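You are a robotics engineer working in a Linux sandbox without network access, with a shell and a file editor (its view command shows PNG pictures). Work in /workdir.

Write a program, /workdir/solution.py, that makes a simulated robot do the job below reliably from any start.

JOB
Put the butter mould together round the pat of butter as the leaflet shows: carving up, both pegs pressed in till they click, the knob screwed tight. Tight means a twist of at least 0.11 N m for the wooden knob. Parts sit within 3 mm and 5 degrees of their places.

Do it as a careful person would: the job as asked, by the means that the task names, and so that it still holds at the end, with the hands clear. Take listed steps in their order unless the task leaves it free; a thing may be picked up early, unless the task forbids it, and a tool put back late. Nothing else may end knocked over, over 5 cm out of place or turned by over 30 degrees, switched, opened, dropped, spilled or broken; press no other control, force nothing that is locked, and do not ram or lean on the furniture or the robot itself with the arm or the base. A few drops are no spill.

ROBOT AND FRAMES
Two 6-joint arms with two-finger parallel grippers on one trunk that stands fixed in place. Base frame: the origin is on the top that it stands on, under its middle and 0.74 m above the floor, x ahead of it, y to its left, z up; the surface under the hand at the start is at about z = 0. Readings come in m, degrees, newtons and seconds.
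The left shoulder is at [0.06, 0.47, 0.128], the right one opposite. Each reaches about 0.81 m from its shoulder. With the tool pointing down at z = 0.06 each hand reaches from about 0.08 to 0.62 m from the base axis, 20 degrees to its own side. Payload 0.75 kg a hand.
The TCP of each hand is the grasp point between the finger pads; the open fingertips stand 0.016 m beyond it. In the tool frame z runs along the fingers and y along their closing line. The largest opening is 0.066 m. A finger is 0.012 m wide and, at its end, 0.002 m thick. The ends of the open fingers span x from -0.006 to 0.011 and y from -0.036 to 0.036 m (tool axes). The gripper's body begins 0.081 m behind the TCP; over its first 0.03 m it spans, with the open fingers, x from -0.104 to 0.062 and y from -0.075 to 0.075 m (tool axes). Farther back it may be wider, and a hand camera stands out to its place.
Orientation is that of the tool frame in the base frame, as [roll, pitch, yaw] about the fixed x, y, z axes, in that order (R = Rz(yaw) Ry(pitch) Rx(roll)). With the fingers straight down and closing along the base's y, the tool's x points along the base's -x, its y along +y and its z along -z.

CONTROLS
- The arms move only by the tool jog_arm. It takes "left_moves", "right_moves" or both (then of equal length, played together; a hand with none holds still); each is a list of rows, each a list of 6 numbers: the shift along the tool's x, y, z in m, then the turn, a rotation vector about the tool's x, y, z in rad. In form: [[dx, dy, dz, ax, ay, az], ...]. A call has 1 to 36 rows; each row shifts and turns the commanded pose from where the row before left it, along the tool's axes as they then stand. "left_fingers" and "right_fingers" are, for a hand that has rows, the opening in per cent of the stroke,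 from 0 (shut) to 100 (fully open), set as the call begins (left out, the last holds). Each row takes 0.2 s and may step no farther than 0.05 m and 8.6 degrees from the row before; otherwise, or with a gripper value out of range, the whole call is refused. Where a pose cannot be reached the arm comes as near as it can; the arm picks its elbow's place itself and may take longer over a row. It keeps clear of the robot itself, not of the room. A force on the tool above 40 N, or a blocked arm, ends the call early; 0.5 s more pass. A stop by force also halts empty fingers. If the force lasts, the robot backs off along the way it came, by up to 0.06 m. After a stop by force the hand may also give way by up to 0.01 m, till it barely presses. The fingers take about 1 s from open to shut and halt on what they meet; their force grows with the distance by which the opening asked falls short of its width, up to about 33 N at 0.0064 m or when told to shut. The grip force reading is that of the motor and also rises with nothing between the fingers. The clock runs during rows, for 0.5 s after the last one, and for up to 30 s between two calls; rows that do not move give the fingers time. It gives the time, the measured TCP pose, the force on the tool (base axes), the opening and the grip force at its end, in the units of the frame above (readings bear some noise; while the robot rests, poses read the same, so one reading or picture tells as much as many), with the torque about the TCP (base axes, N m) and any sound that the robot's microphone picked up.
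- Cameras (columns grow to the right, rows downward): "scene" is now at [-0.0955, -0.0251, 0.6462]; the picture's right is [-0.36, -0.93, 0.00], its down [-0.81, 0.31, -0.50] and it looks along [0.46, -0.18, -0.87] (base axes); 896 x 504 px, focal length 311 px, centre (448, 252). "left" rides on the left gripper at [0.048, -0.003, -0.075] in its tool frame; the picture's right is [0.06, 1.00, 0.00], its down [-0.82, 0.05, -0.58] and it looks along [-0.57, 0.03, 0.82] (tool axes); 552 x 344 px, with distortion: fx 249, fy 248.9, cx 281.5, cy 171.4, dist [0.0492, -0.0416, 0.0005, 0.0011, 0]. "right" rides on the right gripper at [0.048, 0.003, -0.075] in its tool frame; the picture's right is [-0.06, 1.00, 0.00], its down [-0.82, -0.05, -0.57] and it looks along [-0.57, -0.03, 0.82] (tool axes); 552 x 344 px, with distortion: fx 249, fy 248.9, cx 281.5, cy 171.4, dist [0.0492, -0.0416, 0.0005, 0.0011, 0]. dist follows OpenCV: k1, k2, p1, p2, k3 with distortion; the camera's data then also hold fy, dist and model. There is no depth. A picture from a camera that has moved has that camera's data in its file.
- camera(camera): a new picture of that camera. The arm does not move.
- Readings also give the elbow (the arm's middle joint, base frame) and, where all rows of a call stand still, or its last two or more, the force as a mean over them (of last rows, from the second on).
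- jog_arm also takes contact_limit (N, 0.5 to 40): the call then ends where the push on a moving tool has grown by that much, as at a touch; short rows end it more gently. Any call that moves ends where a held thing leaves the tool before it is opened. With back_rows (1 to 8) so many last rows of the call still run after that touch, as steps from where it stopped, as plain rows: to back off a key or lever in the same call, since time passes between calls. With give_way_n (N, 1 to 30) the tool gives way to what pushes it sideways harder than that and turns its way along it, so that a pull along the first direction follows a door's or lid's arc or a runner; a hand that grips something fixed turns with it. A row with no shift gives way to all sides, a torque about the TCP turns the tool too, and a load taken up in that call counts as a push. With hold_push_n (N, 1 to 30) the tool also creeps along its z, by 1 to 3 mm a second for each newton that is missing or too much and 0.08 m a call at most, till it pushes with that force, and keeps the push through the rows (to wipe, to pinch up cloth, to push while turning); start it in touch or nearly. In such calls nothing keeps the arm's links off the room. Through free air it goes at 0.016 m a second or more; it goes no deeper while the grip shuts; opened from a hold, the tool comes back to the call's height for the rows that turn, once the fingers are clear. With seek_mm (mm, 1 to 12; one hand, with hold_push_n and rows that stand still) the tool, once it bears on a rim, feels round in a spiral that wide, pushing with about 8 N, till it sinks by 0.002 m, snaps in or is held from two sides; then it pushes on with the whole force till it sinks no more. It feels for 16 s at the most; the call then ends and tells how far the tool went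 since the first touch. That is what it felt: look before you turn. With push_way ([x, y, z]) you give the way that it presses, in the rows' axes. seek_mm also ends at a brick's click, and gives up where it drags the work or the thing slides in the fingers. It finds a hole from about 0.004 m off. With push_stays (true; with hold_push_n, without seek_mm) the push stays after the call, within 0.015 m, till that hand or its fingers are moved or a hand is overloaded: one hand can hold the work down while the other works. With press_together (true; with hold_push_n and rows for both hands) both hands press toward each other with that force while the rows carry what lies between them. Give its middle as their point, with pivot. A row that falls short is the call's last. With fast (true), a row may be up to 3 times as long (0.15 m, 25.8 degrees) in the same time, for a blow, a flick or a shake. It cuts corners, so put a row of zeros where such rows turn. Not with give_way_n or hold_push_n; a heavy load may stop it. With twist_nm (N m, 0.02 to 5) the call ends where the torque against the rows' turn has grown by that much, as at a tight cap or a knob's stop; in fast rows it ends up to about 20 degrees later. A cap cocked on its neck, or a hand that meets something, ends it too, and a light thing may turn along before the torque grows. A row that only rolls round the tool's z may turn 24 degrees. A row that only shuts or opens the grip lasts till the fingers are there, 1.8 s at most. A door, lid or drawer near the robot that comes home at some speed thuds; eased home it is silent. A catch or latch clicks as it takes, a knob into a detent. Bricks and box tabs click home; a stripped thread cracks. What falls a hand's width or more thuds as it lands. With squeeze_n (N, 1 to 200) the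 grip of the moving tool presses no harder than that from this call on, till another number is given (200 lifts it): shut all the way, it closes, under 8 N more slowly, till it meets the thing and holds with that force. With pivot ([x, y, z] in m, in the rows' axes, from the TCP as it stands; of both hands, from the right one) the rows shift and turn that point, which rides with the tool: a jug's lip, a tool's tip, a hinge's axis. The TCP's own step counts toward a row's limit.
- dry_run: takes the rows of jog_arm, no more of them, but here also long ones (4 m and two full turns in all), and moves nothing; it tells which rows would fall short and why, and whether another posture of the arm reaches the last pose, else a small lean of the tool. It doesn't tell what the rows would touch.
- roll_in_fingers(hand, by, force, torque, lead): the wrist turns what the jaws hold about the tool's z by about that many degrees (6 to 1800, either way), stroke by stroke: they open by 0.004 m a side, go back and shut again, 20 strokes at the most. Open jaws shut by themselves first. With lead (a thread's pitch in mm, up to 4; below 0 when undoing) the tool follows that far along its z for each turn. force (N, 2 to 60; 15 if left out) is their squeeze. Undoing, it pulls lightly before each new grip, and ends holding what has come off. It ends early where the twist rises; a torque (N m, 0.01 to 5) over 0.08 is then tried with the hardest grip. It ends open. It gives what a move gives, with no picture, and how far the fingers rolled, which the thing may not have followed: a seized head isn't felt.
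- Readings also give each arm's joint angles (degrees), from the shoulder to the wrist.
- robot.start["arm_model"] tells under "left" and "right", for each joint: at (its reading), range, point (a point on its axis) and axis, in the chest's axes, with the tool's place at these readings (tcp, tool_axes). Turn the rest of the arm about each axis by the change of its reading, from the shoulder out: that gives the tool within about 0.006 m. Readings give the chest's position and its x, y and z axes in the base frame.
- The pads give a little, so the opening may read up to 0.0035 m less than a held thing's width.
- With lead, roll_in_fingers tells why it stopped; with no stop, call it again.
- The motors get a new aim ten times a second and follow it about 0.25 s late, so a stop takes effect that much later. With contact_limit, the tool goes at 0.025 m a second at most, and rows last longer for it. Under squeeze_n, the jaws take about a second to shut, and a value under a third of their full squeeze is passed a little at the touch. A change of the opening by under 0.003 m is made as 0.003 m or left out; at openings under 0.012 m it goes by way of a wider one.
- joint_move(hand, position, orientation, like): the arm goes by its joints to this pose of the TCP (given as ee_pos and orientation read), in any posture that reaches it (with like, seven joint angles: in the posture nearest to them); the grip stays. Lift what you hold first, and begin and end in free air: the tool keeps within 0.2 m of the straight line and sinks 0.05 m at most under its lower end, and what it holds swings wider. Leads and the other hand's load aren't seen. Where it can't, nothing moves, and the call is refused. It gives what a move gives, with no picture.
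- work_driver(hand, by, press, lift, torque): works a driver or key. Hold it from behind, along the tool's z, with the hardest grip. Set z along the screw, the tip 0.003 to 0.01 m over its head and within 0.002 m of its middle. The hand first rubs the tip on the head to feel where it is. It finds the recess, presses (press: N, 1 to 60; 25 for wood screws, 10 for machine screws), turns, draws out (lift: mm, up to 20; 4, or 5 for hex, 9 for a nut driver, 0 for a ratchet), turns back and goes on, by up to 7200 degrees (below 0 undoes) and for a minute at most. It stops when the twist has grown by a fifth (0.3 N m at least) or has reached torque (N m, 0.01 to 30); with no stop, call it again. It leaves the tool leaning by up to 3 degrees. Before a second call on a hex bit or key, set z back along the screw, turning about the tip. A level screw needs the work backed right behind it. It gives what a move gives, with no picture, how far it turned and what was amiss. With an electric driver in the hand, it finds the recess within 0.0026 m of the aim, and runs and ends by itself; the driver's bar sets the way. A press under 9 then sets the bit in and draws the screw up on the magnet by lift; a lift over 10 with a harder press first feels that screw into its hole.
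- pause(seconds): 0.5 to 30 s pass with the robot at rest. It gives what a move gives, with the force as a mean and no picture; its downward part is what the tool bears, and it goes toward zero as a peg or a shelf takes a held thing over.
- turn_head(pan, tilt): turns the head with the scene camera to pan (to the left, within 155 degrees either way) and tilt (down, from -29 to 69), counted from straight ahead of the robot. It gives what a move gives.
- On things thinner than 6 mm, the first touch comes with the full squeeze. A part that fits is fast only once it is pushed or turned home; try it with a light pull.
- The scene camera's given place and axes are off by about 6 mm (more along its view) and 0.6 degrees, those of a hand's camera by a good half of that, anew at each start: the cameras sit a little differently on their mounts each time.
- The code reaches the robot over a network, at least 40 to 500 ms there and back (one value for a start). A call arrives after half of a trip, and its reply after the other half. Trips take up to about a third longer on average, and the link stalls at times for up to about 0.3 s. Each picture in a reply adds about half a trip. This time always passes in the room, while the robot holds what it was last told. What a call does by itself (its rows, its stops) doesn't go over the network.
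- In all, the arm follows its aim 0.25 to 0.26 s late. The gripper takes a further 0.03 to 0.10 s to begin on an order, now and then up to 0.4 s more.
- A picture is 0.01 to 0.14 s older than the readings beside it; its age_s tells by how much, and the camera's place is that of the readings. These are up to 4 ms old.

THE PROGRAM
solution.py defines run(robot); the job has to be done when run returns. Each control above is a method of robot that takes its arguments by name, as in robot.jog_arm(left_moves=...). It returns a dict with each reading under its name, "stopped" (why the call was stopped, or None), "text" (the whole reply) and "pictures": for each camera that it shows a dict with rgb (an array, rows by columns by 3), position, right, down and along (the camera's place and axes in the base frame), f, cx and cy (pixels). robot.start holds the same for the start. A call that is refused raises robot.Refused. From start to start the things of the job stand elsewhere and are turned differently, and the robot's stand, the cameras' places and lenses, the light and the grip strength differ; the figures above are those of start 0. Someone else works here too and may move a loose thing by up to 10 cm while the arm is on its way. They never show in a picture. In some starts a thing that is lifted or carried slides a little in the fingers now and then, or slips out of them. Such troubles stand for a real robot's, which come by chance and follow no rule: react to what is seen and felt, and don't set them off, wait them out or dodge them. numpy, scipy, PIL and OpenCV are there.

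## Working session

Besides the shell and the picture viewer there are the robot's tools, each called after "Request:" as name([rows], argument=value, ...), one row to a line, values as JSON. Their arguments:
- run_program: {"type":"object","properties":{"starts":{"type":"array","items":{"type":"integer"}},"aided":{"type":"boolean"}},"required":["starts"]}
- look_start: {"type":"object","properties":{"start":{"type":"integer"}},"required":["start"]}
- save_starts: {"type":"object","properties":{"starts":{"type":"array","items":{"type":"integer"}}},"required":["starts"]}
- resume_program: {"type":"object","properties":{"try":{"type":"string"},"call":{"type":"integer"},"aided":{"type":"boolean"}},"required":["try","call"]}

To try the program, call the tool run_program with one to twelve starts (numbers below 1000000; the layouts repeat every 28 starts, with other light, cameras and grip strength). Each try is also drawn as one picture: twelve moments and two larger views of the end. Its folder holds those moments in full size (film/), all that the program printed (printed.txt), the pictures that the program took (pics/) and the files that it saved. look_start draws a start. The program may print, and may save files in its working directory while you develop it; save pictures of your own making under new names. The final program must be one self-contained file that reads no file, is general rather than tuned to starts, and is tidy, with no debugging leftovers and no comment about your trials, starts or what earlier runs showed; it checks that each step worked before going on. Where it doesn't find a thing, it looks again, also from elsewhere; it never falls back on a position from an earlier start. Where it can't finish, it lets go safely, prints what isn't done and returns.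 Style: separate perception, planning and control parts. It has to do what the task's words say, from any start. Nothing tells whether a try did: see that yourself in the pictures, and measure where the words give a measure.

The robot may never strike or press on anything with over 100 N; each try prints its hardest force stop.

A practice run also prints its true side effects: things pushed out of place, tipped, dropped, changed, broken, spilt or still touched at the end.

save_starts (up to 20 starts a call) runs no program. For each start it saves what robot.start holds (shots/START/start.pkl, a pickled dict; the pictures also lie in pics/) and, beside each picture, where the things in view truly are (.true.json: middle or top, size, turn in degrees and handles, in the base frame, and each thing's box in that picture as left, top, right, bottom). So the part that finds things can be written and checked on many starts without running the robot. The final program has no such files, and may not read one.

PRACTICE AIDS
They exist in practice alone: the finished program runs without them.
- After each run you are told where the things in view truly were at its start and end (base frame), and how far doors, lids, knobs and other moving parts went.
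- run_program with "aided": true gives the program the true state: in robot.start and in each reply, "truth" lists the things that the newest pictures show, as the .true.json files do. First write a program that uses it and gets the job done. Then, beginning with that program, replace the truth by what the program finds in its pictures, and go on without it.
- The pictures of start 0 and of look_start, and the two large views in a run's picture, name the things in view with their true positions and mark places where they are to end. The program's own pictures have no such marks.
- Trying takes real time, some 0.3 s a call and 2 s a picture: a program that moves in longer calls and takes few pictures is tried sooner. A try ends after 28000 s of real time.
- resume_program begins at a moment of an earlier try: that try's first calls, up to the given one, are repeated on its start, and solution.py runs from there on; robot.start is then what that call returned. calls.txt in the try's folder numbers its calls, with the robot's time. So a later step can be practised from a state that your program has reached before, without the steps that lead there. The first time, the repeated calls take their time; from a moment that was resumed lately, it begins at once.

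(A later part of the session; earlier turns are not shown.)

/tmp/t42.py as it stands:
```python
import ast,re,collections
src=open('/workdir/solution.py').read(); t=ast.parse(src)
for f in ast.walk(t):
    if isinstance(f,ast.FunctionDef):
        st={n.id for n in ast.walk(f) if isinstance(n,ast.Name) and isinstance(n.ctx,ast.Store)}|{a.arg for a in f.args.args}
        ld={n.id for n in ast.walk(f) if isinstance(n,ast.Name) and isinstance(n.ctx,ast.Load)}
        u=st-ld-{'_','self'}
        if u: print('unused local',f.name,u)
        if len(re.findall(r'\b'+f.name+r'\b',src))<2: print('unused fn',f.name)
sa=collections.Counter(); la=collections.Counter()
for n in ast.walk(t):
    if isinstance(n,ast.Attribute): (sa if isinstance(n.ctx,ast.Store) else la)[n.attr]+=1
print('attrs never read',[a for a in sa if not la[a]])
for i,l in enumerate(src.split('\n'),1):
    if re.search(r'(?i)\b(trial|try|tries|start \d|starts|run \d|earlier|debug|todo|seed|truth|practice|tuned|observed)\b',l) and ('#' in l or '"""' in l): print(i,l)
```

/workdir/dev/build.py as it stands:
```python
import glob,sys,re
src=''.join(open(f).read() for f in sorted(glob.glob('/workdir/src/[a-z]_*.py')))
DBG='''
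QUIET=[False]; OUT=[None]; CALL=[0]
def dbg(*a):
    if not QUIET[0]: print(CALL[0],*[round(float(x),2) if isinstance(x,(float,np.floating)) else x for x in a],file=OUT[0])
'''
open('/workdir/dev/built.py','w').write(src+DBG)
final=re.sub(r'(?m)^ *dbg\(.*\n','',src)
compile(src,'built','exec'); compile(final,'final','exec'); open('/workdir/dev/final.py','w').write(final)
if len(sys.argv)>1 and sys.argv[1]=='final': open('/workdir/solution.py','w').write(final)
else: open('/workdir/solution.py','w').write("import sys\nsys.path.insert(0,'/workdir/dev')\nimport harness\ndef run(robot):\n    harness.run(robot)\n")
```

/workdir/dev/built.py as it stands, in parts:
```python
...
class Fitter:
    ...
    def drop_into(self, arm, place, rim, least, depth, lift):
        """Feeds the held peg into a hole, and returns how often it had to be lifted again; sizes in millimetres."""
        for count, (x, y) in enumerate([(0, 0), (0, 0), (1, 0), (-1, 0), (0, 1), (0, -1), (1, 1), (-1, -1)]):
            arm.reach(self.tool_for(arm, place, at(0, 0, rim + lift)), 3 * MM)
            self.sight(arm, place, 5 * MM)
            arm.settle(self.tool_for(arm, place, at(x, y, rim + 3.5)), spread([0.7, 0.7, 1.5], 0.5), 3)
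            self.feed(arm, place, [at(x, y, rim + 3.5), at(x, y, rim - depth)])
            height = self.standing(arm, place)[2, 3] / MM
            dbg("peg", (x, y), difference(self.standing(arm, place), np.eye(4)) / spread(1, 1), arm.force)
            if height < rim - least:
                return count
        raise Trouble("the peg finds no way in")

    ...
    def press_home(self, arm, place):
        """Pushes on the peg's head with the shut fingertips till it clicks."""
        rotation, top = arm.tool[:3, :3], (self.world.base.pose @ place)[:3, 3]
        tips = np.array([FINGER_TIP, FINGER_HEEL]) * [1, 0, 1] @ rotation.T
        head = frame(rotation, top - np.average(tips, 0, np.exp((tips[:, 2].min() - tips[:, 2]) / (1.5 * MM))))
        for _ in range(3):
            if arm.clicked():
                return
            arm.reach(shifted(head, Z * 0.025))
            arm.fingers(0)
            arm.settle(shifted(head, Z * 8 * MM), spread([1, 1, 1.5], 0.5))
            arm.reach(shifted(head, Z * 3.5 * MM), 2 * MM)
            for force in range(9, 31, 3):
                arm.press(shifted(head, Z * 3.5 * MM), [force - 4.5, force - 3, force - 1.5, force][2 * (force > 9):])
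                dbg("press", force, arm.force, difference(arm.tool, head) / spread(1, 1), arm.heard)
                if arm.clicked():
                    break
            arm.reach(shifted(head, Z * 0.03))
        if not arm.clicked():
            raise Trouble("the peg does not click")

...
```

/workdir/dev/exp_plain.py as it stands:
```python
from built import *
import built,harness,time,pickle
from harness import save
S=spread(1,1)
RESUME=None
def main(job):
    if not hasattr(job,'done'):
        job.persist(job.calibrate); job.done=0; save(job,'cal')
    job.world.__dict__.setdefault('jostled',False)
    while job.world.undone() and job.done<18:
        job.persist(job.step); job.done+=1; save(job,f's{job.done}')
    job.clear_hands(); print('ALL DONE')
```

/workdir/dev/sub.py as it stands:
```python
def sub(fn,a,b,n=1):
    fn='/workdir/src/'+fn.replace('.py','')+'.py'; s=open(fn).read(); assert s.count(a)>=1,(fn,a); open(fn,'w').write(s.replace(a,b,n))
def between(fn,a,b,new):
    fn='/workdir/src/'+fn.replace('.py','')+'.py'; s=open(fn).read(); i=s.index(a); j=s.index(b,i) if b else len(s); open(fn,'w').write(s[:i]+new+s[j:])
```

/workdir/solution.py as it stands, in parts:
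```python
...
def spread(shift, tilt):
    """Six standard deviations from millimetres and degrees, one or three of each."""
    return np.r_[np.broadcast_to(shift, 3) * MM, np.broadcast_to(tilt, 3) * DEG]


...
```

```bash
cd /workdir && cat src/g_arm.py
```

```text
# ======================================================================
# Control
# ======================================================================

# The fingers' squeeze in newtons: on butter, on the knob, and their hardest.
BUTTER_SQUEEZE, SCREWING_SQUEEZE, FULL_SQUEEZE = 4.5, 22, 200

# The twist in newton metres at which the knob is seated, and that which it must have taken, with a margin.
SNUG, TIGHT = 0.12, 0.15


class Arm:
    """Moves one arm. Poses given to it are true ones; `read`, `read_mount` and `command` are as the robot counts."""

    # How far each joint sags and how far its friction holds it back: by itself, and for a metre of lever.
    SAG = np.array([[0, -0.33, 0.55, 0, -0.1, 0], [0, 2.67, 0, 2.5, 2, 0]]) * DEG
    DRAG = np.array([[0.18, 0, 0.35, 0.17, 0.18, 0.17], [0, 1.6, 0, 0, 0, 0]]) * DEG
    # How far each joint gives for a newton metre.
    GIVE = np.array([0.23, 0.23, 0.15, 0.95, 0.95, 0.95]) * DEG
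    # Which way round the robot counts each joint.
    SIGNS = {"left": [-1, 1, 1, -1, 1, -1], "right": [1] * 6}

    def __init__(self, robot, name):
        self.robot, self.name = robot, name
        self.kinematics = Kinematics([0.06, 0.47 if name == "left" else -0.47, 0.128])
        self.calibration = Calibration(name, self.kinematics)
        self.part = self.grip = self.taken = self.picture = None
        self.heard = ""
        self.trim, self.bias = np.zeros(6), np.eye(4)
        self.note(robot.start)
        self.command = self.read
        gap = (inverse(self.read) @ Picture(robot.start["pictures"][name]).pose - self.calibration.mount)[:3, 3]
        self.read_mount = shifted(self.calibration.mount, gap - gap.clip(-MM, MM))

    def note(self, reply):
        rotation = Rotation.from_euler("xyz", reply[self.name + "_orientation"], degrees=True).as_matrix()
        self.read = frame(rotation, reply[self.name + "_ee_pos"]) @ self.bias
        self.opening = reply[self.name + "_opening"]
        self.force = np.array(reply[self.name + "_wrist_force"])
        self.twist = reply[self.name + "_moment"][2]
        self.heard += reply.get("heard") or ""
        return reply

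    @property
    def tool(self):
        return self.kinematics.forward(self.calibration.true_angles(self.read))

    def holds(self):
        """Whether the fingers stand as far apart as the part that they were shut on is wide."""
        return self.part is not None and -4.5 * MM < self.opening - self.taken.width < 2.5 * MM

    def clicked(self):
        return "snap" in self.heard or "click" in self.heard

    def grasp(self):
        return Grasp(inverse(self.grip), self.taken.width)

    def centred_grip(self):
        """The grip as the pads allow it: the part may have slid along them and swung about their closing line."""
        motion = self.grip @ self.taken.tool
        swing = turn(Y * (turn_vector(motion[:3, :3]) @ Y))
        return frame(swing, (carry(motion, PADS[None])[0]) * [1, 0, 1] - swing @ PADS) @ inverse(self.taken.tool)

    def look(self):
        picture = Picture(self.robot.camera(camera=self.name)["pictures"][self.name])
        read = picture.pose @ inverse(self.read_mount)
        gap = difference(inverse(self.read) @ read, np.eye(4))
        if np.all(np.abs(gap) < spread(2, 0.5)):
            self.bias = nudged(self.bias, 0.25 * gap)
        self.read = read
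        picture.pose = self.tool @ self.calibration.mount
        picture.mask_fingers(self.tool, self.opening)
        if self.calibration.board_redness is not None:
            picture.mark_warm(self.calibration.board_redness)
        self.picture = picture if self.opening > FULL_OPENING - 2 * MM else self.picture
        return picture

    def jog(self, poses, opening=None, **options):
        """Commands the poses, one for each row; returns why the arm did not get through them, if it did not.

        The robot sums up the rows, each taken to four decimals.
        """
        if opening is not None:
            options[self.name + "_fingers"] = float(np.clip(100 * opening / FULL_OPENING, 0, 100))
        poses = [pose for a, b in zip([self.command] + poses, poses) for pose in line(a, b, 0.048, 8.4 * DEG)]
        for start in range(0, len(poses), 36):
            command, rows = self.command, []
            for pose in poses[start:start + 36]:
                step = inverse(command) @ pose
                rows.append(np.r_[step[:3, 3], turn_vector(step[:3, :3])].round(4).tolist())
                command = command @ frame(turn(rows[-1][3:]), rows[-1][:3])
            reply = self.note(self.robot.jog_arm(**{self.name + "_moves": rows}, **options))
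            self.command = command
            if reply["stopped"] or "out of reach" in reply["text"]:
                self.anchor()
                return reply["stopped"] or "a pose is out of reach"
        return None

    def wait(self, seconds):
        return self.note(self.robot.pause(seconds=seconds))

    def anchor(self, command=None):
        """Commands a pose outright, by default the present one, so that the command is known again."""
        q = self.kinematics.solve(self.read)
        self.command = self.led(q.clip(-173 * DEG, 173 * DEG), 0) if command is None else command
        orientation = Rotation.from_matrix(self.command[:3, :3]).as_euler("xyz", degrees=True)
        posture = np.insert(q * self.SIGNS[self.name] / DEG, 2, 0)
        try:
            self.note(self.robot.joint_move(hand=self.name, position=self.command[:3, 3].tolist(),
                                            orientation=orientation.tolist(), like=posture.tolist()))
        except self.robot.Refused:
            dbg("EVENT anchor refused")
            if command is None:
                self.command = self.read @ inverse(self.bias)
            else:
                self.anchor()

    def led(self, q, way, push=0):
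        """The command that brings the joints to q against their weight, their friction and a downward push."""
        levers = self.kinematics.levers(q)
        lead = way * (self.DRAG[0] + self.DRAG[1] * np.abs(levers)) - self.SAG[0] - self.SAG[1] * levers
        lead += push * self.GIVE * levers
        return self.kinematics.forward(q + lead + self.trim) @ inverse(self.bias)

    def run(self, postures, **options):
        """Goes through the postures, given as the motors count them, one for each row."""
        postures = np.array([self.kinematics.solve(self.read), *postures])
        ways = np.tanh(np.diff(postures, axis=0) / (0.04 * DEG))
        poses = [self.led(q, way) for q, way in zip(postures[1:], ways)]
        stopped = self.jog(poses + [poses[-1], self.led(postures[-1], 0)], **options)
        if stopped:
            raise Trouble(f"the {self.name} arm was stopped: {stopped}")
        if apart(self.read, self.kinematics.forward(postures[-1]))[0] > 0.03:
            self.anchor()
            raise Trouble(f"the {self.name} arm is held back")

    def follow(self, postures, speed=1.0, **options):
        """Goes through the true postures, gently at both ends."""
        postures = np.array([self.calibration.read_angles(q) for q in postures])
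        poses = [self.kinematics.forward(q) for q in postures]
        efforts = [max(np.divide(apart(a, b), [0.035, 6.5 * DEG])) + 1e-6 for a, b in zip(poses, poses[1:])]
        along = np.cumsum([0] + efforts) / speed
        marks = [0]
        while marks[-1] < along[-1]:
            marks.append(marks[-1] + min(1, 0.2 + 0.7 * marks[-1], 0.15 + 0.45 * (along[-1] - marks[-1])))
        marks = np.array(marks[1:]) * along[-1] / marks[-1]
        self.trim = np.zeros(6)
        self.run(np.array([np.interp(marks, along, angles) for angles in postures.T]).T, **options)
        self.anchor(self.command)
        dbg("anchored", difference(self.read, poses[-1]) / spread(1, 1))

    def trace(self, tools, **options):
        """Takes the tool through the true poses, one for each row."""
        self.run([self.calibration.read_angles(self.kinematics.solve(tool)) for tool in tools], **options)

    def reach(self, goal, step=5 * MM, **options):
        """Goes straight to a goal close by."""
        self.trace(line(self.tool, goal, step), **options)

    def settle(self, goal, within=spread([0.8, 0.8, 1.2], 0.3), tries=4):
        """Goes to the goal, and again till the tool rests there."""
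        for count in range(tries):
            self.reach(goal)
            miss = difference(goal, self.tool)
            dbg("settle", miss / spread(1, 1))
            if np.all(np.abs(miss) < within):
                return
            if np.linalg.norm(miss[:3]) > (7 if count else 12) * MM:
                raise Trouble(f"something is in the way of the {self.name} arm")
            self.trim += 0.4 * (self.kinematics.solve(goal) - self.kinematics.solve(self.tool))

    def press(self, tool, forces):
        """Pushes straight down at this pose, with one of the forces for each row."""
        q = self.calibration.read_angles(self.kinematics.solve(tool))
        self.jog([self.led(q, 0, force) for force in forces])

    def screw(self, tools, push=0, **options):
        """Turns the tool clockwise through the true poses while it pushes down; returns whether a twist stopped it."""
        postures = [self.calibration.read_angles(self.kinematics.solve(tool)) for tool in tools]
        stopped = self.jog([self.led(q, np.eye(6)[5], push) for q in postures], **options)
        if stopped and "torque" not in stopped:
            raise Trouble(f"the {self.name} arm was stopped: {stopped}")
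        return bool(stopped)

    def fingers(self, opening, **options):
        self.jog([self.command], opening, **options)
```

```bash
cd /workdir && python - <<'E'
exec(open('/workdir/dev/sub.py').read())
sub('g_arm','''        self.force = np.array(reply[self.name + "_wrist_force"])
''','')
sub('h_job',''' / spread(1, 1), arm.force)''',''' / spread(1, 1))''')
sub('h_job','''dbg("press", force, arm.force, ''','''dbg("press", force, ''')
E
grep -n "\.force" src/*.py; python dev/build.py final && python dev/lint.py && python /tmp/t42.py | head -3; cp solution.py /tmp/final_068.py; cp dev/exp_plain.py dev/exp.py
```

```text
undefined set()
unused set()
long [] 2775
unused fn __lt__
attrs never read []
1254         """The likeliest spot for a lost part, of those where it has not yet been sought, and some poses to try."""
```

Request:
run_program(starts=[204,205,206,207,208,209,210,211,212,213,214,215])

```text
start 204: the program ran to its end; ended at 1464 s after 758 calls; force stops 0; side effects: none; picture: runs/068_start204/film.png
truly, at the start (base frame, m): butter mould base middle [0.315, -0.06, 0.022], turned -90.0 degrees; carved print block middle [0.249, 0.189, 0.018], turned -148.0 degrees; butter pat middle [0.38, 0.14, 0.034], turned -90.0 degrees; grooved side board middle [0.423, -0.295, 0.052], turned -90.0 degrees; grooved side board middle [0.487, -0.295, 0.052], turned -90.0 degrees; end board middle [0.295, -0.221, 0.043], turned -90.0 degrees; end board middle [0.295, -0.269, 0.043], turned -90.0 degrees; clamp yoke middle [0.209, -0.334, 0.023], turned 81.0 degrees; clamp yoke middle [0.228, -0.415, 0.023], turned 101.0 degrees; press plate middle [0.48, 0.14, 0.022], turned -90.0 degrees; locking peg middle [0.465, -0.032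, 0.06], turned -90.0 degrees; locking peg middle [0.465, -0.088, 0.06], turned -90.0 degrees; wooden knob middle [0.307, 0.349, 0.028], turned 174.0 degrees; work board middle [0.38, -0.06, 0.024], turned -90.0 degrees; butter mould leaflet middle [0.645, 0.21, 0.133], turned -90.0 degrees
truly, at the end (base frame, m): butter mould base middle [0.314, -0.058, 0.022], turned -90.0 degrees; grooved side board middle [0.278, -0.058, 0.058], turned -91.0 degrees; grooved side board middle [0.35, -0.059, 0.058], turned 89.0 degrees; end board middle [0.315, -0.004, 0.063], turned -91.0 degrees; end board middle [0.314, -0.113, 0.063], turned -91.0 degrees; clamp yoke middle [0.315, 0.014, 0.083], turned -91.0 degrees; clamp yoke middle [0.313, -0.132, 0.083], turned 89.0 degrees; press plate middle [0.314, -0.059, 0.09], turned 88.0 degrees; locking peg middle [0.315, 0.014, 0.068], turned -79.0 degrees; locking peg middle [0.314, -0.132, 0.068], turned -100.0 degrees; wooden knob middle [0.314, -0.059, 0.11], turned -73.0 degrees
Mishap: the butter is not where it was.
The mould is together and its knob is tight.

start 205: the program ran to its end; ended at 1619 s after 756 calls; force stops 0; side effects: none; picture: runs/068_start205/film.png
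truly, at the start (base frame, m): butter mould base middle [0.313, -0.079, 0.022], turned -11.0 degrees; carved print block middle [0.195, 0.176, 0.014], turned -55.0 degrees; butter pat middle [0.372, 0.075, 0.034], turned -78.0 degrees; grooved side board middle [0.423, -0.295, 0.052], turned -90.0 degrees; grooved side board middle [0.487, -0.295, 0.052], turned -90.0 degrees; end board middle [0.295, -0.221, 0.043], turned -90.0 degrees; end board middle [0.295, -0.269, 0.043], turned -90.0 degrees; clamp yoke middle [0.297, -0.386, 0.029], turned 70.0 degrees; clamp yoke middle [0.186, -0.27, 0.017], turned -159.0 degrees; press plate middle [0.479, 0.074, 0.022], turned -28.0 degrees; locking peg middle [0.465, -0.032, 0.06], turned -90.0 degrees; locking peg middle [0.465, -0.088, 0.06], turned -90.0 degrees; wooden knob middle [0.357, 0.355, 0.028], turned 21.0 degrees; work board middle [0.38, -0.06, 0.024], turned -90.0 degrees; butter mould leaflet middle [0.65, 0.201, 0.133], turned -91.0 degrees
truly, at the end (base frame, m): butter mould base middle [0.313, -0.077, 0.022], turned -11.0 degrees; grooved side board middle [0.32, -0.042, 0.058], turned 168.0 degrees; grooved side board middle [0.306, -0.113, 0.058], turned -12.0 degrees; end board middle [0.366, -0.088, 0.063], turned -11.0 degrees; end board middle [0.26, -0.067, 0.063], turned -11.0 degrees; clamp yoke middle [0.241, -0.063, 0.083], turned 168.0 degrees; clamp yoke middle [0.384, -0.093, 0.083], turned 168.0 degrees; press plate middle [0.313, -0.078, 0.09], turned 167.0 degrees; locking peg middle [0.384, -0.092, 0.068], turned -80.0 degrees; locking peg middle [0.241, -0.064, 0.068], turned -60.0 degrees; wooden knob middle [0.313, -0.078, 0.11], turned -151.0 degrees
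Mishap: the knob is not where it was.
The mould is together and its knob is tight.

start 206: the program ran to its end; ended at 1464 s after 726 calls; force stops 0; side effects: none; picture: runs/068_start206/film.png
truly, at the start (base frame, m): butter mould base middle [0.313, -0.041, 0.022], turned -19.0 degrees; carved print block middle [0.288, 0.377, 0.018], turned -53.0 degrees; butter pat middle [0.375, 0.184, 0.034], turned -91.0 degrees; grooved side board middle [0.414, -0.251, 0.052], turned -91.0 degrees; grooved side board middle [0.478, -0.252, 0.052], turned -91.0 degrees; end board middle [0.287, -0.176, 0.043], turned -91.0 degrees; end board middle [0.286, -0.224, 0.043], turned -91.0 degrees; clamp yoke middle [0.267, -0.42, 0.023], turned 54.0 degrees; clamp yoke middle [0.219, -0.202, 0.029], turned -2.0 degrees; press plate middle [0.475, 0.183, 0.022], turned -91.0 degrees; locking peg middle [0.459, 0.012, 0.06], turned -91.0 degrees; locking peg middle [0.458, -0.044, 0.06], turned -91.0 degrees; wooden knob middle [0.358, 0.283, 0.028], turned 72.0 degrees; work board middle [0.373, -0.016, 0.024], turned -91.0 degrees; butter mould leaflet middle [0.645, 0.26, 0.133], turned -90.0 degrees
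truly, at the end (base frame, m): butter mould base middle [0.313, -0.041, 0.022], turned -19.0 degrees; grooved side board middle [0.301, -0.075, 0.058], turned -19.0 degrees; grooved side board middle [0.325, -0.007, 0.058], turned 160.0 degrees; end board middle [0.262, -0.023, 0.063], turned -19.0 degrees; end board middle [0.364, -0.059, 0.063], turned -19.0 degrees; clamp yoke middle [0.382, -0.066, 0.083], turned 161.0 degrees; clamp yoke middle [0.244, -0.017, 0.083], turned -19.0 degrees; press plate middle [0.313, -0.042, 0.09], turned 160.0 degrees; locking peg middle [0.382, -0.065, 0.068], turned -87.0 degrees; locking peg middle [0.244, -0.018, 0.068], turned -87.0 degrees; wooden knob middle [0.313, -0.042, 0.11], turned -87.0 degrees; butter mould leaflet middle [0.645, 0.26, 0.133], turned -90.0 degrees
The mould is together and its knob is tight.

start 207: the program ran to its end; ended at 1341 s after 725 calls; force stops 0; side effects: none; picture: runs/068_start207/film.png
truly, at the start (base frame, m): butter mould base middle [0.255, -0.072, 0.022], turned -89.0 degrees; carved print block middle [0.15, 0.222, 0.015], turned 74.0 degrees; butter pat middle [0.318, 0.128, 0.034], turned -89.0 degrees; grooved side board middle [0.366, -0.306, 0.052], turned -89.0 degrees; grooved side board middle [0.43, -0.306, 0.052], turned -89.0 degrees; end board middle [0.237, -0.234, 0.043], turned -89.0 degrees; end board middle [0.238, -0.282, 0.043], turned -89.0 degrees; clamp yoke middle [0.211, -0.391, 0.029], turned 71.0 degrees; clamp yoke middle [0.134, -0.302, 0.008], turned -159.0 degrees; press plate middle [0.419, 0.107, 0.022], turned 117.0 degrees; locking peg middle [0.405, -0.043, 0.06], turned -89.0 degrees; locking peg middle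 [0.406, -0.099, 0.06], turned -89.0 degrees; wooden knob middle [0.335, 0.28, 0.028], turned 160.0 degrees; work board middle [0.32, -0.072, 0.024], turned -89.0 degrees; butter mould leaflet middle [0.595, 0.21, 0.133], turned -90.0 degrees
truly, at the end (base frame, m): butter mould base middle [0.255, -0.071, 0.022], turned -89.0 degrees; grooved side board middle [0.219, -0.072, 0.058], turned -90.0 degrees; grooved side board middle [0.291, -0.071, 0.058], turned 90.0 degrees; end board middle [0.254, -0.017, 0.063], turned -89.0 degrees; end board middle [0.254, -0.126, 0.063], turned -90.0 degrees; clamp yoke middle [0.255, -0.144, 0.083], turned 90.0 degrees; clamp yoke middle [0.255, 0.002, 0.083], turned 90.0 degrees; press plate middle [0.255, -0.072, 0.09], turned -91.0 degrees; locking peg middle [0.254, 0.002, 0.068], turned -79.0 degrees; locking peg middle [0.256, -0.144, 0.068], turned -119.0 degrees; wooden knob middle [0.255, -0.072, 0.11], turned 95.0 degrees; butter mould leaflet middle [0.595, 0.21, 0.133], turned -90.0 degrees
The mould is together and its knob is tight.

start 208: the program ran to its end; ended at 1391 s after 739 calls; force stops 0; side effects: none; picture: runs/068_start208/film.png
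truly, at the start (base frame, m): butter mould base middle [0.257, 0.079, 0.022], turned -73.0 degrees; carved print block middle [0.224, 0.434, 0.018], turned -88.0 degrees; butter pat middle [0.33, 0.29, 0.034], turned -90.0 degrees; grooved side board middle [0.373, -0.145, 0.052], turned -90.0 degrees; grooved side board middle [0.437, -0.145, 0.052], turned -90.0 degrees; end board middle [0.245, -0.071, 0.043], turned -90.0 degrees; end board middle [0.245, -0.119, 0.043], turned -90.0 degrees; clamp yoke middle [0.144, -0.188, 0.023], turned 59.0 degrees; clamp yoke middle [0.164, -0.293, 0.023], turned -21.0 degrees; press plate middle [0.433, 0.214, 0.022], turned 73.0 degrees; locking peg middle [0.415, 0.118, 0.06], turned -90.0 degrees; locking peg middle [0.415, 0.062, 0.06], turned -90.0 degrees; wooden knob middle [0.409, 0.429, 0.028], turned 48.0 degrees; work board middle [0.33, 0.09, 0.024], turned -90.0 degrees; butter mould leaflet middle [0.599, 0.349, 0.133], turned -91.0 degrees
truly, at the end (base frame, m): butter mould base middle [0.257, 0.08, 0.022], turned -73.0 degrees; grooved side board middle [0.222, 0.07, 0.058], turned -73.0 degrees; grooved side board middle [0.291, 0.091, 0.058], turned 107.0 degrees; end board middle [0.241, 0.133, 0.063], turned 107.0 degrees; end board middle [0.273, 0.028, 0.063], turned -73.0 degrees; clamp yoke middle [0.236, 0.15, 0.083], turned 107.0 degrees; clamp yoke middle [0.277, 0.011, 0.083], turned -73.0 degrees; press plate middle [0.256, 0.081, 0.09], turned 105.0 degrees; locking peg middle [0.235, 0.15, 0.068], turned -143.0 degrees; locking peg middle [0.278, 0.011, 0.068], turned -103.0 degrees; wooden knob middle [0.256, 0.081, 0.11], turned -173.0 degrees; butter mould leaflet middle [0.599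, 0.349, 0.133], turned -91.0 degrees
The mould is together and its knob is tight.

start 209: the program ran to its end; ended at 1312 s after 704 calls; force stops 0; side effects: none; picture: runs/068_start209/film.png
truly, at the start (base frame, m): butter mould base middle [0.315, 0.003, 0.022], turned 1.0 degrees; carved print block middle [0.212, 0.2, 0.016], turned -166.0 degrees; butter pat middle [0.343, 0.12, 0.033], turned 5.0 degrees; grooved side board middle [0.423, -0.245, 0.052], turned -90.0 degrees; grooved side board middle [0.487, -0.245, 0.052], turned -90.0 degrees; end board middle [0.295, -0.171, 0.043], turned -90.0 degrees; end board middle [0.295, -0.219, 0.043], turned -90.0 degrees; clamp yoke middle [0.221, -0.369, 0.023], turned -12.0 degrees; clamp yoke middle [0.184, -0.177, 0.023], turned -111.0 degrees; press plate middle [0.48, 0.19, 0.022], turned -90.0 degrees; locking peg middle [0.465, 0.018, 0.06], turned -90.0 degrees; locking peg middle [0.465, -0.038, 0.06], turned -90.0 degrees; wooden knob middle [0.307, 0.252, 0.028], turned -147.0 degrees; work board middle [0.38, -0.01, 0.024], turned -90.0 degrees; butter mould leaflet middle [0.645, 0.26, 0.133], turned -90.0 degrees
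truly, at the end (base frame, m): butter mould base middle [0.315, 0.004, 0.022], turned 1.0 degrees; butter pat middle [0.315, 0.003, 0.06], turned 0.0 degrees; grooved side board middle [0.315, 0.04, 0.058], turned -180.0 degrees; grooved side board middle [0.315, -0.032, 0.058], turned 0.0 degrees; end board middle [0.369, 0.004, 0.063], turned 0.0 degrees; end board middle [0.261, 0.004, 0.063], turned 0.0 degrees; clamp yoke middle [0.388, 0.004, 0.083], turned 180.0 degrees; clamp yoke middle [0.242, 0.004, 0.083], turned -180.0 degrees; press plate middle [0.315, 0.004, 0.09], turned -1.0 degrees; locking peg middle [0.388, 0.005, 0.068], turned -89.0 degrees; locking peg middle [0.242, 0.003, 0.068], turned -68.0 degrees; wooden knob middle [0.315, 0.004, 0.11], turned 110.0 degrees; butter mould leaflet middle [0.645, 0.26, 0.133], turned -90.0 degrees
The mould is together and its knob is tight.

start 210: the program ran to its end; ended at 1801 s after 951 calls; force stops 0; side effects: none; picture: runs/068_start210/film.png
truly, at the start (base frame, m): butter mould base middle [0.265, -0.06, 0.022], turned -90.0 degrees; carved print block middle [0.178, 0.197, 0.018], turned -161.0 degrees; butter pat middle [0.33, 0.14, 0.034], turned -90.0 degrees; grooved side board middle [0.373, -0.295, 0.052], turned -90.0 degrees; grooved side board middle [0.437, -0.295, 0.052], turned -90.0 degrees; end board middle [0.245, -0.221, 0.043], turned -90.0 degrees; end board middle [0.245, -0.269, 0.043], turned -90.0 degrees; clamp yoke middle [0.187, -0.33, 0.023], turned -77.0 degrees; clamp yoke middle [0.225, -0.478, 0.023], turned -49.0 degrees; press plate middle [0.437, 0.077, 0.022], turned 85.0 degrees; locking peg middle [0.415, -0.032, 0.06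], turned -90.0 degrees; locking peg middle [0.415, -0.088, 0.06], turned -90.0 degrees; wooden knob middle [0.351, 0.243, 0.028], turned 51.0 degrees; work board middle [0.33, -0.06, 0.024], turned -90.0 degrees; butter mould leaflet middle [0.603, 0.192, 0.133], turned -91.0 degrees
truly, at the end (base frame, m): butter mould base middle [0.265, -0.062, 0.022], turned -90.0 degrees; grooved side board middle [0.229, -0.062, 0.058], turned -90.0 degrees; grooved side board middle [0.301, -0.062, 0.058], turned 90.0 degrees; end board middle [0.265, -0.008, 0.063], turned -90.0 degrees; end board middle [0.264, -0.117, 0.063], turned -90.0 degrees; clamp yoke middle [0.264, -0.135, 0.083], turned -90.0 degrees; clamp yoke middle [0.265, 0.011, 0.083], turned 89.0 degrees; press plate middle [0.265, -0.063, 0.09], turned -92.0 degrees; locking peg middle [0.265, 0.011, 0.068], turned -98.0 degrees; locking peg middle [0.265, -0.135, 0.068], turned -99.0 degrees; wooden knob middle [0.265, -0.063, 0.11], turned -103.0 degrees; butter mould leaflet middle [0.603, 0.192, 0.133], turned -91.0 degrees
Mishap: the left arm was stopped: stopped in row 13 (left hand): the held thing left the tool; the commanded pose is now the measured one.
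Mishap: the block is not where it was.
Mishap: the end does not sit in its place.
Mishap: the end does not sit in its place.
Mishap: the end does not sit in its place.
Mishap: the end does not sit in its place.
The mould is together and its knob is tight.

start 211: the program ran to its end; ended at 1550 s after 766 calls; force stops 0; side effects: none; picture: runs/068_start211/film.png
truly, at the start (base frame, m): butter mould base middle [0.31, -0.045, 0.022], turned -90.0 degrees; carved print block middle [0.233, 0.231, 0.018], turned -121.0 degrees; butter pat middle [0.377, 0.155, 0.034], turned -90.0 degrees; grooved side board middle [0.417, -0.28, 0.052], turned -90.0 degrees; grooved side board middle [0.481, -0.281, 0.052], turned -90.0 degrees; end board middle [0.29, -0.206, 0.043], turned -90.0 degrees; end board middle [0.289, -0.254, 0.043], turned -90.0 degrees; clamp yoke middle [0.195, -0.366, 0.023], turned -115.0 degrees; clamp yoke middle [0.169, -0.111, 0.008], turned -48.0 degrees; press plate middle [0.473, 0.119, 0.022], turned 127.0 degrees; locking peg middle [0.461, -0.018, 0.06], turned -90.0 degrees; locking peg middle [0.46, -0.074, 0.06], turned -90.0 degrees; wooden knob middle [0.337, 0.245, 0.028], turned -94.0 degrees; work board middle [0.375, -0.045, 0.024], turned -90.0 degrees; butter mould leaflet middle [0.645, 0.21, 0.133], turned -90.0 degrees
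truly, at the end (base frame, m): butter mould base middle [0.31, -0.046, 0.022], turned -90.0 degrees; grooved side board middle [0.274, -0.047, 0.058], turned -90.0 degrees; grooved side board middle [0.346, -0.047, 0.058], turned 90.0 degrees; end board middle [0.31, 0.007, 0.063], turned -90.0 degrees; end board middle [0.309, -0.101, 0.063], turned -90.0 degrees; clamp yoke middle [0.309, -0.12, 0.083], turned -90.0 degrees; clamp yoke middle [0.31, 0.026, 0.083], turned 90.0 degrees; press plate middle [0.309, -0.047, 0.09], turned -91.0 degrees; locking peg middle [0.31, 0.026, 0.068], turned -100.0 degrees; locking peg middle [0.31, -0.119, 0.068], turned -77.0 degrees; wooden knob middle [0.309, -0.047, 0.11], turned 97.0 degrees
The mould is together and its knob is tight.

start 212: the program ran to its end; ended at 1458 s after 699 calls; force stops 0; side effects: none; picture: runs/068_start212/film.png
truly, at the start (base frame, m): butter mould base middle [0.31, -0.045, 0.022], turned -91.0 degrees; carved print block middle [0.238, 0.222, 0.018], turned 101.0 degrees; butter pat middle [0.385, 0.132, 0.034], turned -78.0 degrees; grooved side board middle [0.416, -0.281, 0.052], turned -91.0 degrees; grooved side board middle [0.48, -0.281, 0.052], turned -91.0 degrees; end board middle [0.289, -0.205, 0.043], turned -91.0 degrees; end board middle [0.288, -0.253, 0.043], turned -91.0 degrees; clamp yoke middle [0.202, -0.313, 0.023], turned 92.0 degrees; clamp yoke middle [0.194, -0.136, 0.023], turned 142.0 degrees; press plate middle [0.477, 0.154, 0.022], turned -91.0 degrees; locking peg middle [0.461, -0.018, 0.06], turned -91.0 degrees; locking peg middle [0.46, -0.074, 0.06], turned -91.0 degrees; wooden knob middle [0.443, 0.323,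 0.028], turned -24.0 degrees; work board middle [0.375, -0.045, 0.024], turned -91.0 degrees; butter mould leaflet middle [0.645, 0.21, 0.133], turned -90.0 degrees
truly, at the end (base frame, m): butter mould base middle [0.309, -0.045, 0.022], turned -91.0 degrees; grooved side board middle [0.273, -0.045, 0.058], turned -91.0 degrees; grooved side board middle [0.345, -0.046, 0.058], turned 89.0 degrees; end board middle [0.31, 0.009, 0.063], turned -91.0 degrees; end board middle [0.308, -0.1, 0.063], turned -91.0 degrees; clamp yoke middle [0.31, 0.027, 0.083], turned -91.0 degrees; clamp yoke middle [0.307, -0.118, 0.083], turned 89.0 degrees; press plate middle [0.309, -0.046, 0.09], turned 87.0 degrees; locking peg middle [0.31, 0.027, 0.068], turned -80.0 degrees; locking peg middle [0.308, -0.118, 0.068], turned -114.0 degrees; wooden knob middle [0.309, -0.046, 0.11], turned 175.0 degrees
The mould is together and its knob is tight.

start 213: the program ran to its end; ended at 1432 s after 724 calls; force stops 0; side effects: none; picture: runs/068_start213/film.png
truly, at the start (base frame, m): butter mould base middle [0.315, 0.083, 0.022], turned 18.0 degrees; carved print block middle [0.11, 0.188, 0.006], turned 23.0 degrees; butter pat middle [0.38, 0.24, 0.034], turned -90.0 degrees; grooved side board middle [0.423, -0.195, 0.052], turned -90.0 degrees; grooved side board middle [0.487, -0.195, 0.052], turned -90.0 degrees; end board middle [0.295, -0.121, 0.043], turned -90.0 degrees; end board middle [0.295, -0.169, 0.043], turned -90.0 degrees; clamp yoke middle [0.193, -0.228, 0.023], turned 124.0 degrees; clamp yoke middle [0.25, -0.344, 0.023], turned 171.0 degrees; press plate middle [0.48, 0.24, 0.022], turned -90.0 degrees;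 locking peg middle [0.465, 0.068, 0.06], turned -90.0 degrees; locking peg middle [0.465, 0.012, 0.06], turned -90.0 degrees; wooden knob middle [0.371, 0.35, 0.028], turned -117.0 degrees; work board middle [0.38, 0.04, 0.024], turned -90.0 degrees; butter mould leaflet middle [0.645, 0.31, 0.133], turned -90.0 degrees
truly, at the end (base frame, m): butter mould base middle [0.315, 0.083, 0.022], turned 18.0 degrees; butter pat middle [0.316, 0.082, 0.06], turned 18.0 degrees; grooved side board middle [0.326, 0.049, 0.058], turned 17.0 degrees; grooved side board middle [0.304, 0.118, 0.058], turned -163.0 degrees; end board middle [0.367, 0.1, 0.063], turned -163.0 degrees; end board middle [0.263, 0.067, 0.063], turned 18.0 degrees; clamp yoke middle [0.245, 0.062, 0.083], turned -163.0 degrees; clamp yoke middle [0.385, 0.105, 0.083], turned -163.0 degrees; press plate middle [0.315, 0.084, 0.09], turned -164.0 degrees; locking peg middle [0.245, 0.061, 0.068], turned -113.0 degrees; locking peg middle [0.384, 0.106, 0.068], turned -93.0 degrees; wooden knob middle [0.315, 0.084, 0.11], turned 154.0 degrees; butter mould leaflet middle [0.645, 0.31, 0.133], turned -90.0 degrees
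Mishap: the side cannot be put in as it is held.
Mishap: the plate is not where it was.
The mould is together and its knob is tight.

start 214: the program ran to its end; ended at 1427 s after 729 calls; force stops 0; side effects: none; picture: runs/068_start214/film.png
truly, at the start (base frame, m): butter mould base middle [0.265, -0.01, 0.022], turned -90.0 degrees; carved print block middle [0.152, 0.213, 0.014], turned -49.0 degrees; butter pat middle [0.279, 0.206, 0.034], turned -4.0 degrees; grooved side board middle [0.373, -0.245, 0.052], turned -90.0 degrees; grooved side board middle [0.437, -0.245, 0.052], turned -90.0 degrees; end board middle [0.245, -0.171, 0.043], turned -90.0 degrees; end board middle [0.245, -0.219, 0.043], turned -90.0 degrees; clamp yoke middle [0.142, -0.297, 0.008], turned -166.0 degrees; clamp yoke middle [0.243, -0.365, 0.029], turned 151.0 degrees; press plate middle [0.433, 0.149, 0.022], turned 179.0 degrees; locking peg middle [0.415, 0.018, 0.06], turned -90.0 degrees; locking peg middle [0.415, -0.038, 0.06], turned -90.0 degrees; wooden knob middle [0.279, 0.336, 0.028], turned -173.0 degrees; work board middle [0.33, -0.01, 0.024], turned -90.0 degrees; butter mould leaflet middle [0.595, 0.26, 0.133], turned -90.0 degrees
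truly, at the end (base frame, m): butter mould base middle [0.264, -0.009, 0.022], turned -90.0 degrees; grooved side board middle [0.228, -0.009, 0.058], turned -91.0 degrees; grooved side board middle [0.3, -0.01, 0.058], turned 89.0 degrees; end board middle [0.265, 0.045, 0.063], turned -91.0 degrees; end board middle [0.263, -0.064, 0.063], turned -91.0 degrees; clamp yoke middle [0.265, 0.064, 0.083], turned 89.0 degrees; clamp yoke middle [0.263, -0.082, 0.083], turned 89.0 degrees; press plate middle [0.264, -0.009, 0.09], turned 88.0 degrees; locking peg middle [0.264, 0.064, 0.068], turned -101.0 degrees; locking peg middle [0.264, -0.082, 0.068], turned -101.0 degrees; wooden knob middle [0.264, -0.009, 0.11], turned 81.0 degrees; butter mould leaflet middle [0.595, 0.26, 0.133], turned -90.0 degrees
Mishap: the plate is not where it was.
Mishap: the left arm was stopped: stopped in row 21 (left hand): the held thing left the tool; the commanded pose is now the measured one.
Mishap: the plate had fallen on the mould, and has been pushed in.
The mould is together and its knob is tight.

start 215: the program ran to its end; ended at 1397 s after 691 calls; force stops 0; side effects: none; picture: runs/068_start215/film.png
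truly, at the start (base frame, m): butter mould base middle [0.265, -0.06, 0.022], turned -90.0 degrees; carved print block middle [0.119, 0.071, 0.006], turned 3.0 degrees; butter pat middle [0.334, 0.159, 0.034], turned 180.0 degrees; grooved side board middle [0.373, -0.295, 0.052], turned -90.0 degrees; grooved side board middle [0.437, -0.295, 0.052], turned -90.0 degrees; end board middle [0.245, -0.221, 0.043], turned -90.0 degrees; end board middle [0.245, -0.269, 0.043], turned -90.0 degrees; clamp yoke middle [0.229, -0.434, 0.029], turned 102.0 degrees; clamp yoke middle [0.143, -0.323, 0.017], turned 153.0 degrees; press plate middle [0.403, 0.065, 0.022], turned 32.0 degrees; locking peg middle [0.415, -0.032, 0.06], turned -90.0 degrees; locking peg middle [0.415, -0.088, 0.06], turned -90.0 degrees; wooden knob middle [0.367, 0.314, 0.028], turned 160.0 degrees; work board middle [0.33, -0.06, 0.024], turned -90.0 degrees; butter mould leaflet middle [0.595, 0.21, 0.133], turned -90.0 degrees
truly, at the end (base frame, m): butter mould base middle [0.266, -0.058, 0.022], turned -90.0 degrees; grooved side board middle [0.23, -0.058, 0.058], turned -91.0 degrees; grooved side board middle [0.302, -0.059, 0.058], turned 89.0 degrees; end board middle [0.267, -0.004, 0.063], turned -90.0 degrees; end board middle [0.266, -0.112, 0.063], turned -90.0 degrees; clamp yoke middle [0.265, -0.131, 0.083], turned 89.0 degrees; clamp yoke middle [0.267, 0.014, 0.083], turned 89.0 degrees; press plate middle [0.266, -0.058, 0.09], turned 88.0 degrees; locking peg middle [0.266, 0.014, 0.068], turned -99.0 degrees; locking peg middle [0.266, -0.132, 0.068], turned -99.0 degrees; wooden knob middle [0.266, -0.058, 0.11], turned 102.0 degrees; butter mould leaflet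 middle [0.595, 0.21, 0.133], turned -90.0 degrees
The mould is together and its knob is tight.
```

```bash
cd /workdir; ls runs/068_start210 runs/068_start210/film; sed -n '1,3p;400,403p' runs/068_start210/calls.txt | cut -c1-300; ls runs/068_start210/pics | wc -l; ls runs/068_start210/pics | grep png | tr '\n' ' ' | cut -c1-3000
```

```text
runs/068_start210:
calls.txt
film
film.png
pics
printed.txt
solution.py

runs/068_start210/film:
00_0s.png
01_61s.png
02_132s.png
03_227s.png
04_440s.png
05_634s.png
06_808s.png
07_958s.png
08_1170s.png
09_1350s.png
10_1632s.png
11_1801s.png
1 0.8 s joint_move
2 5.0 s jog_arm
3 5.8 s joint_move
400 807.5 s camera
401 814.3 s jog_arm
402 815.1 s joint_move
403 815.2 s camera
574
000_left.png 000_right.png 000_scene.png 010_scene.png 014_left.png 018_left.png 022_left.png 026_left.png 030_left.png 037_right.png 041_right.png 045_right.png 049_right.png 053_right.png 057_right.png 062_scene.png 064_scene.png 068_left.png 071_left.png 073_left.png 078_left.png 088_scene.png 092_left.png 095_left.png 101_right.png 105_right.png 110_right.png 116_left.png 119_left.png 127_scene.png 130_left.png 135_left.png 140_left.png 145_right.png 149_right.png 155_left.png 158_left.png 160_left.png 165_left.png 171_left.png 172_right.png 174_left.png 175_right.png 183_left.png 184_right.png 186_left.png 187_right.png 190_left.png 191_right.png 199_left.png 200_right.png 202_left.png 203_right.png 207_left.png 208_right.png 215_scene.png 218_left.png 221_left.png 223_left.png 227_left.png 233_left.png 234_right.png 236_left.png 237_right.png 246_left.png 247_right.png 253_scene.png 256_right.png 259_right.png 261_right.png 265_right.png 271_right.png 272_left.png 274_right.png 275_left.png 282_right.png 283_left.png 286_right.png 287_left.png 291_right.png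 292_left.png 298_scene.png 301_right.png 304_right.png 306_right.png 310_right.png 316_right.png 317_left.png 319_right.png 320_left.png 327_right.png 328_left.png 330_right.png 331_left.png 336_right.png 337_left.png 343_scene.png 346_right.png 349_right.png 351_right.png 355_right.png 362_right.png 363_left.png 365_right.png 366_left.png 371_right.png 372_left.png 374_right.png 375_left.png 380_right.png 381_left.png 389_scene.png 392_right.png 395_right.png 397_right.png 402_right.png 407_right.png 408_left.png 410_right.png 411_left.png 419_right.png 420_left.png 422_right.png 423_left.png 428_right.png 429_left.png 432_right.png 433_left.png 443_scene.png 446_right.png 449_right.png 452_right.png 458_right.png 464_right.png 465_left.png 468_right.png 469_left.png 474_right.png 475_left.png 477_right.png 478_left.png 483_right.png 484_left.png 487_right.png 488_left.png 499_scene.png 502_right.png 505_right.png 507_right.png 511_right.png 516_right.png 517_left.png 519_right.png 520_left.png 526_right.png 527_left.png 530_right.png 531_left.png 536_right.png 537_left.png 540_right.png 541_left.png 550_scene.png 553_right.png 554_left.png 557_right.png 558_left.png 564_scene.png 567_right.png 570_right.png 572_right.png 576_right.png 581_right.png 582_left.png 584_right.png 585_left.png 591_right.png 592_left.png 594_right.png 595_left.png 601_right.png 602_left.png 608_scene.png 611_right.png 614_right.png 616_right.png 620_right.png 625_right.png 626_left.png 628_right.png 629_left.png 633_right.png 634_left.png 636_right.png 637_left.png 639_right.png 640_left.png 644_right.png 645_left.png 648_right.png 649_left.png 653_right.png 654_left.png 660_scene.png 663_right.png 666_right.png 670_right.png 674_right.png 679_right.png 680_left.png 682_right.png 683_left.png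 688_right.png 689_left.png 691_right.png 692_left.png 694_right.png 695_left.png 699_right.png 700_left.png 703_right.
```

View /workdir/runs/068_start210/film.png

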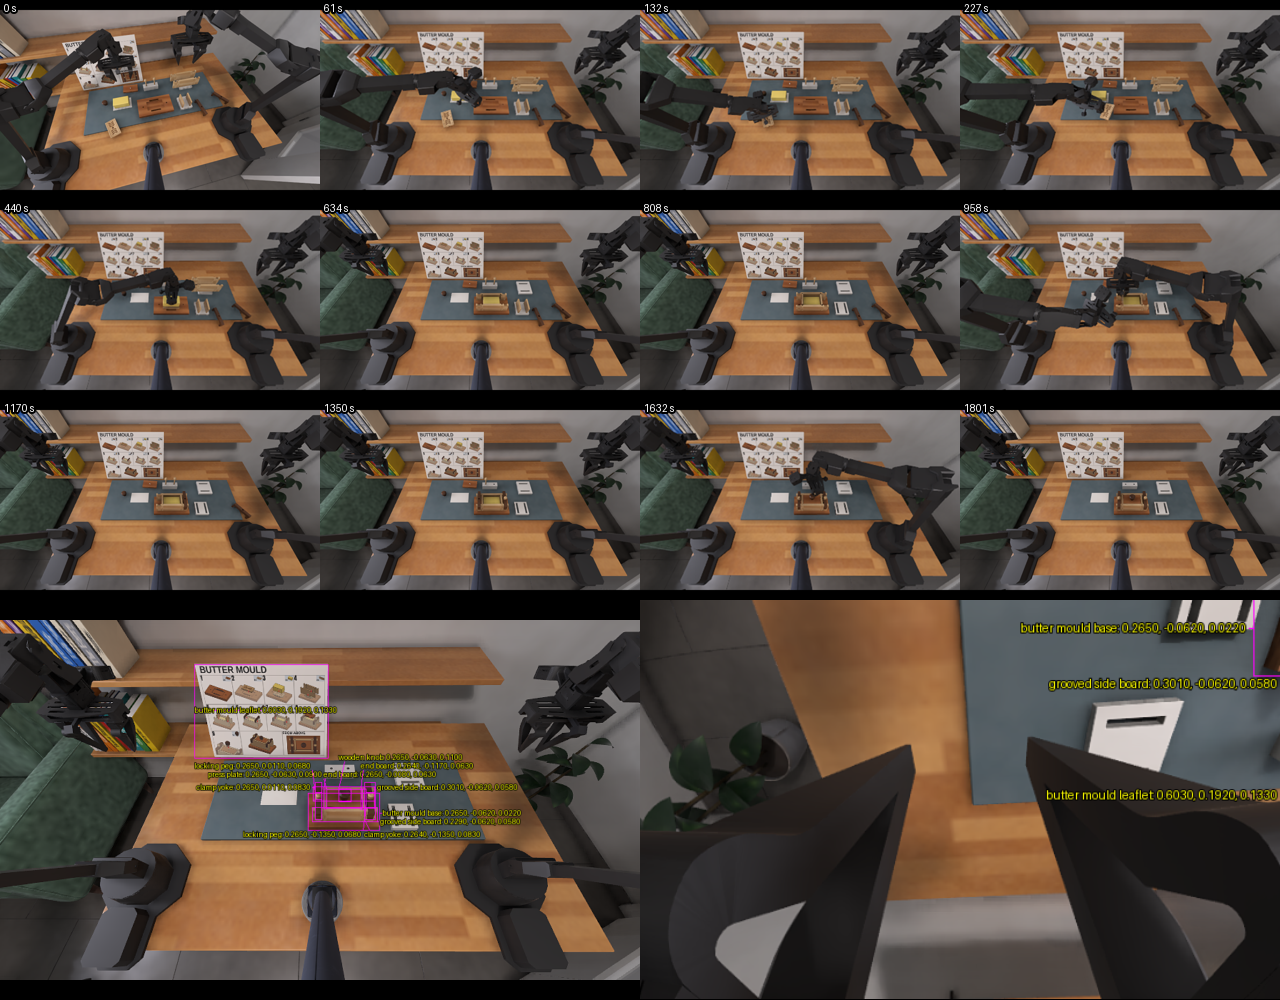

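```bash
cd /workdir && python - <<'E'
import cv2,numpy as np
fs='207_left 208_right 428_right 429_left 432_right 433_left 483_right 484_left 487_right 488_left 601_right 602_left'.split()
ims=[]
for f in fs:
    im=cv2.imread(f'runs/068_start210/pics/{f}.png'); im=(255*(im/255.)**.8).astype(np.uint8); cv2.putText(im,f,(5,20),0,.6,(0,0,255),2); ims.append(im)
cv2.imwrite('/tmp/a.png',np.vstack([np.hstack(ims[i:i+3]) for i in range(0,12,3)]))
E
```

```text
(no output)
```

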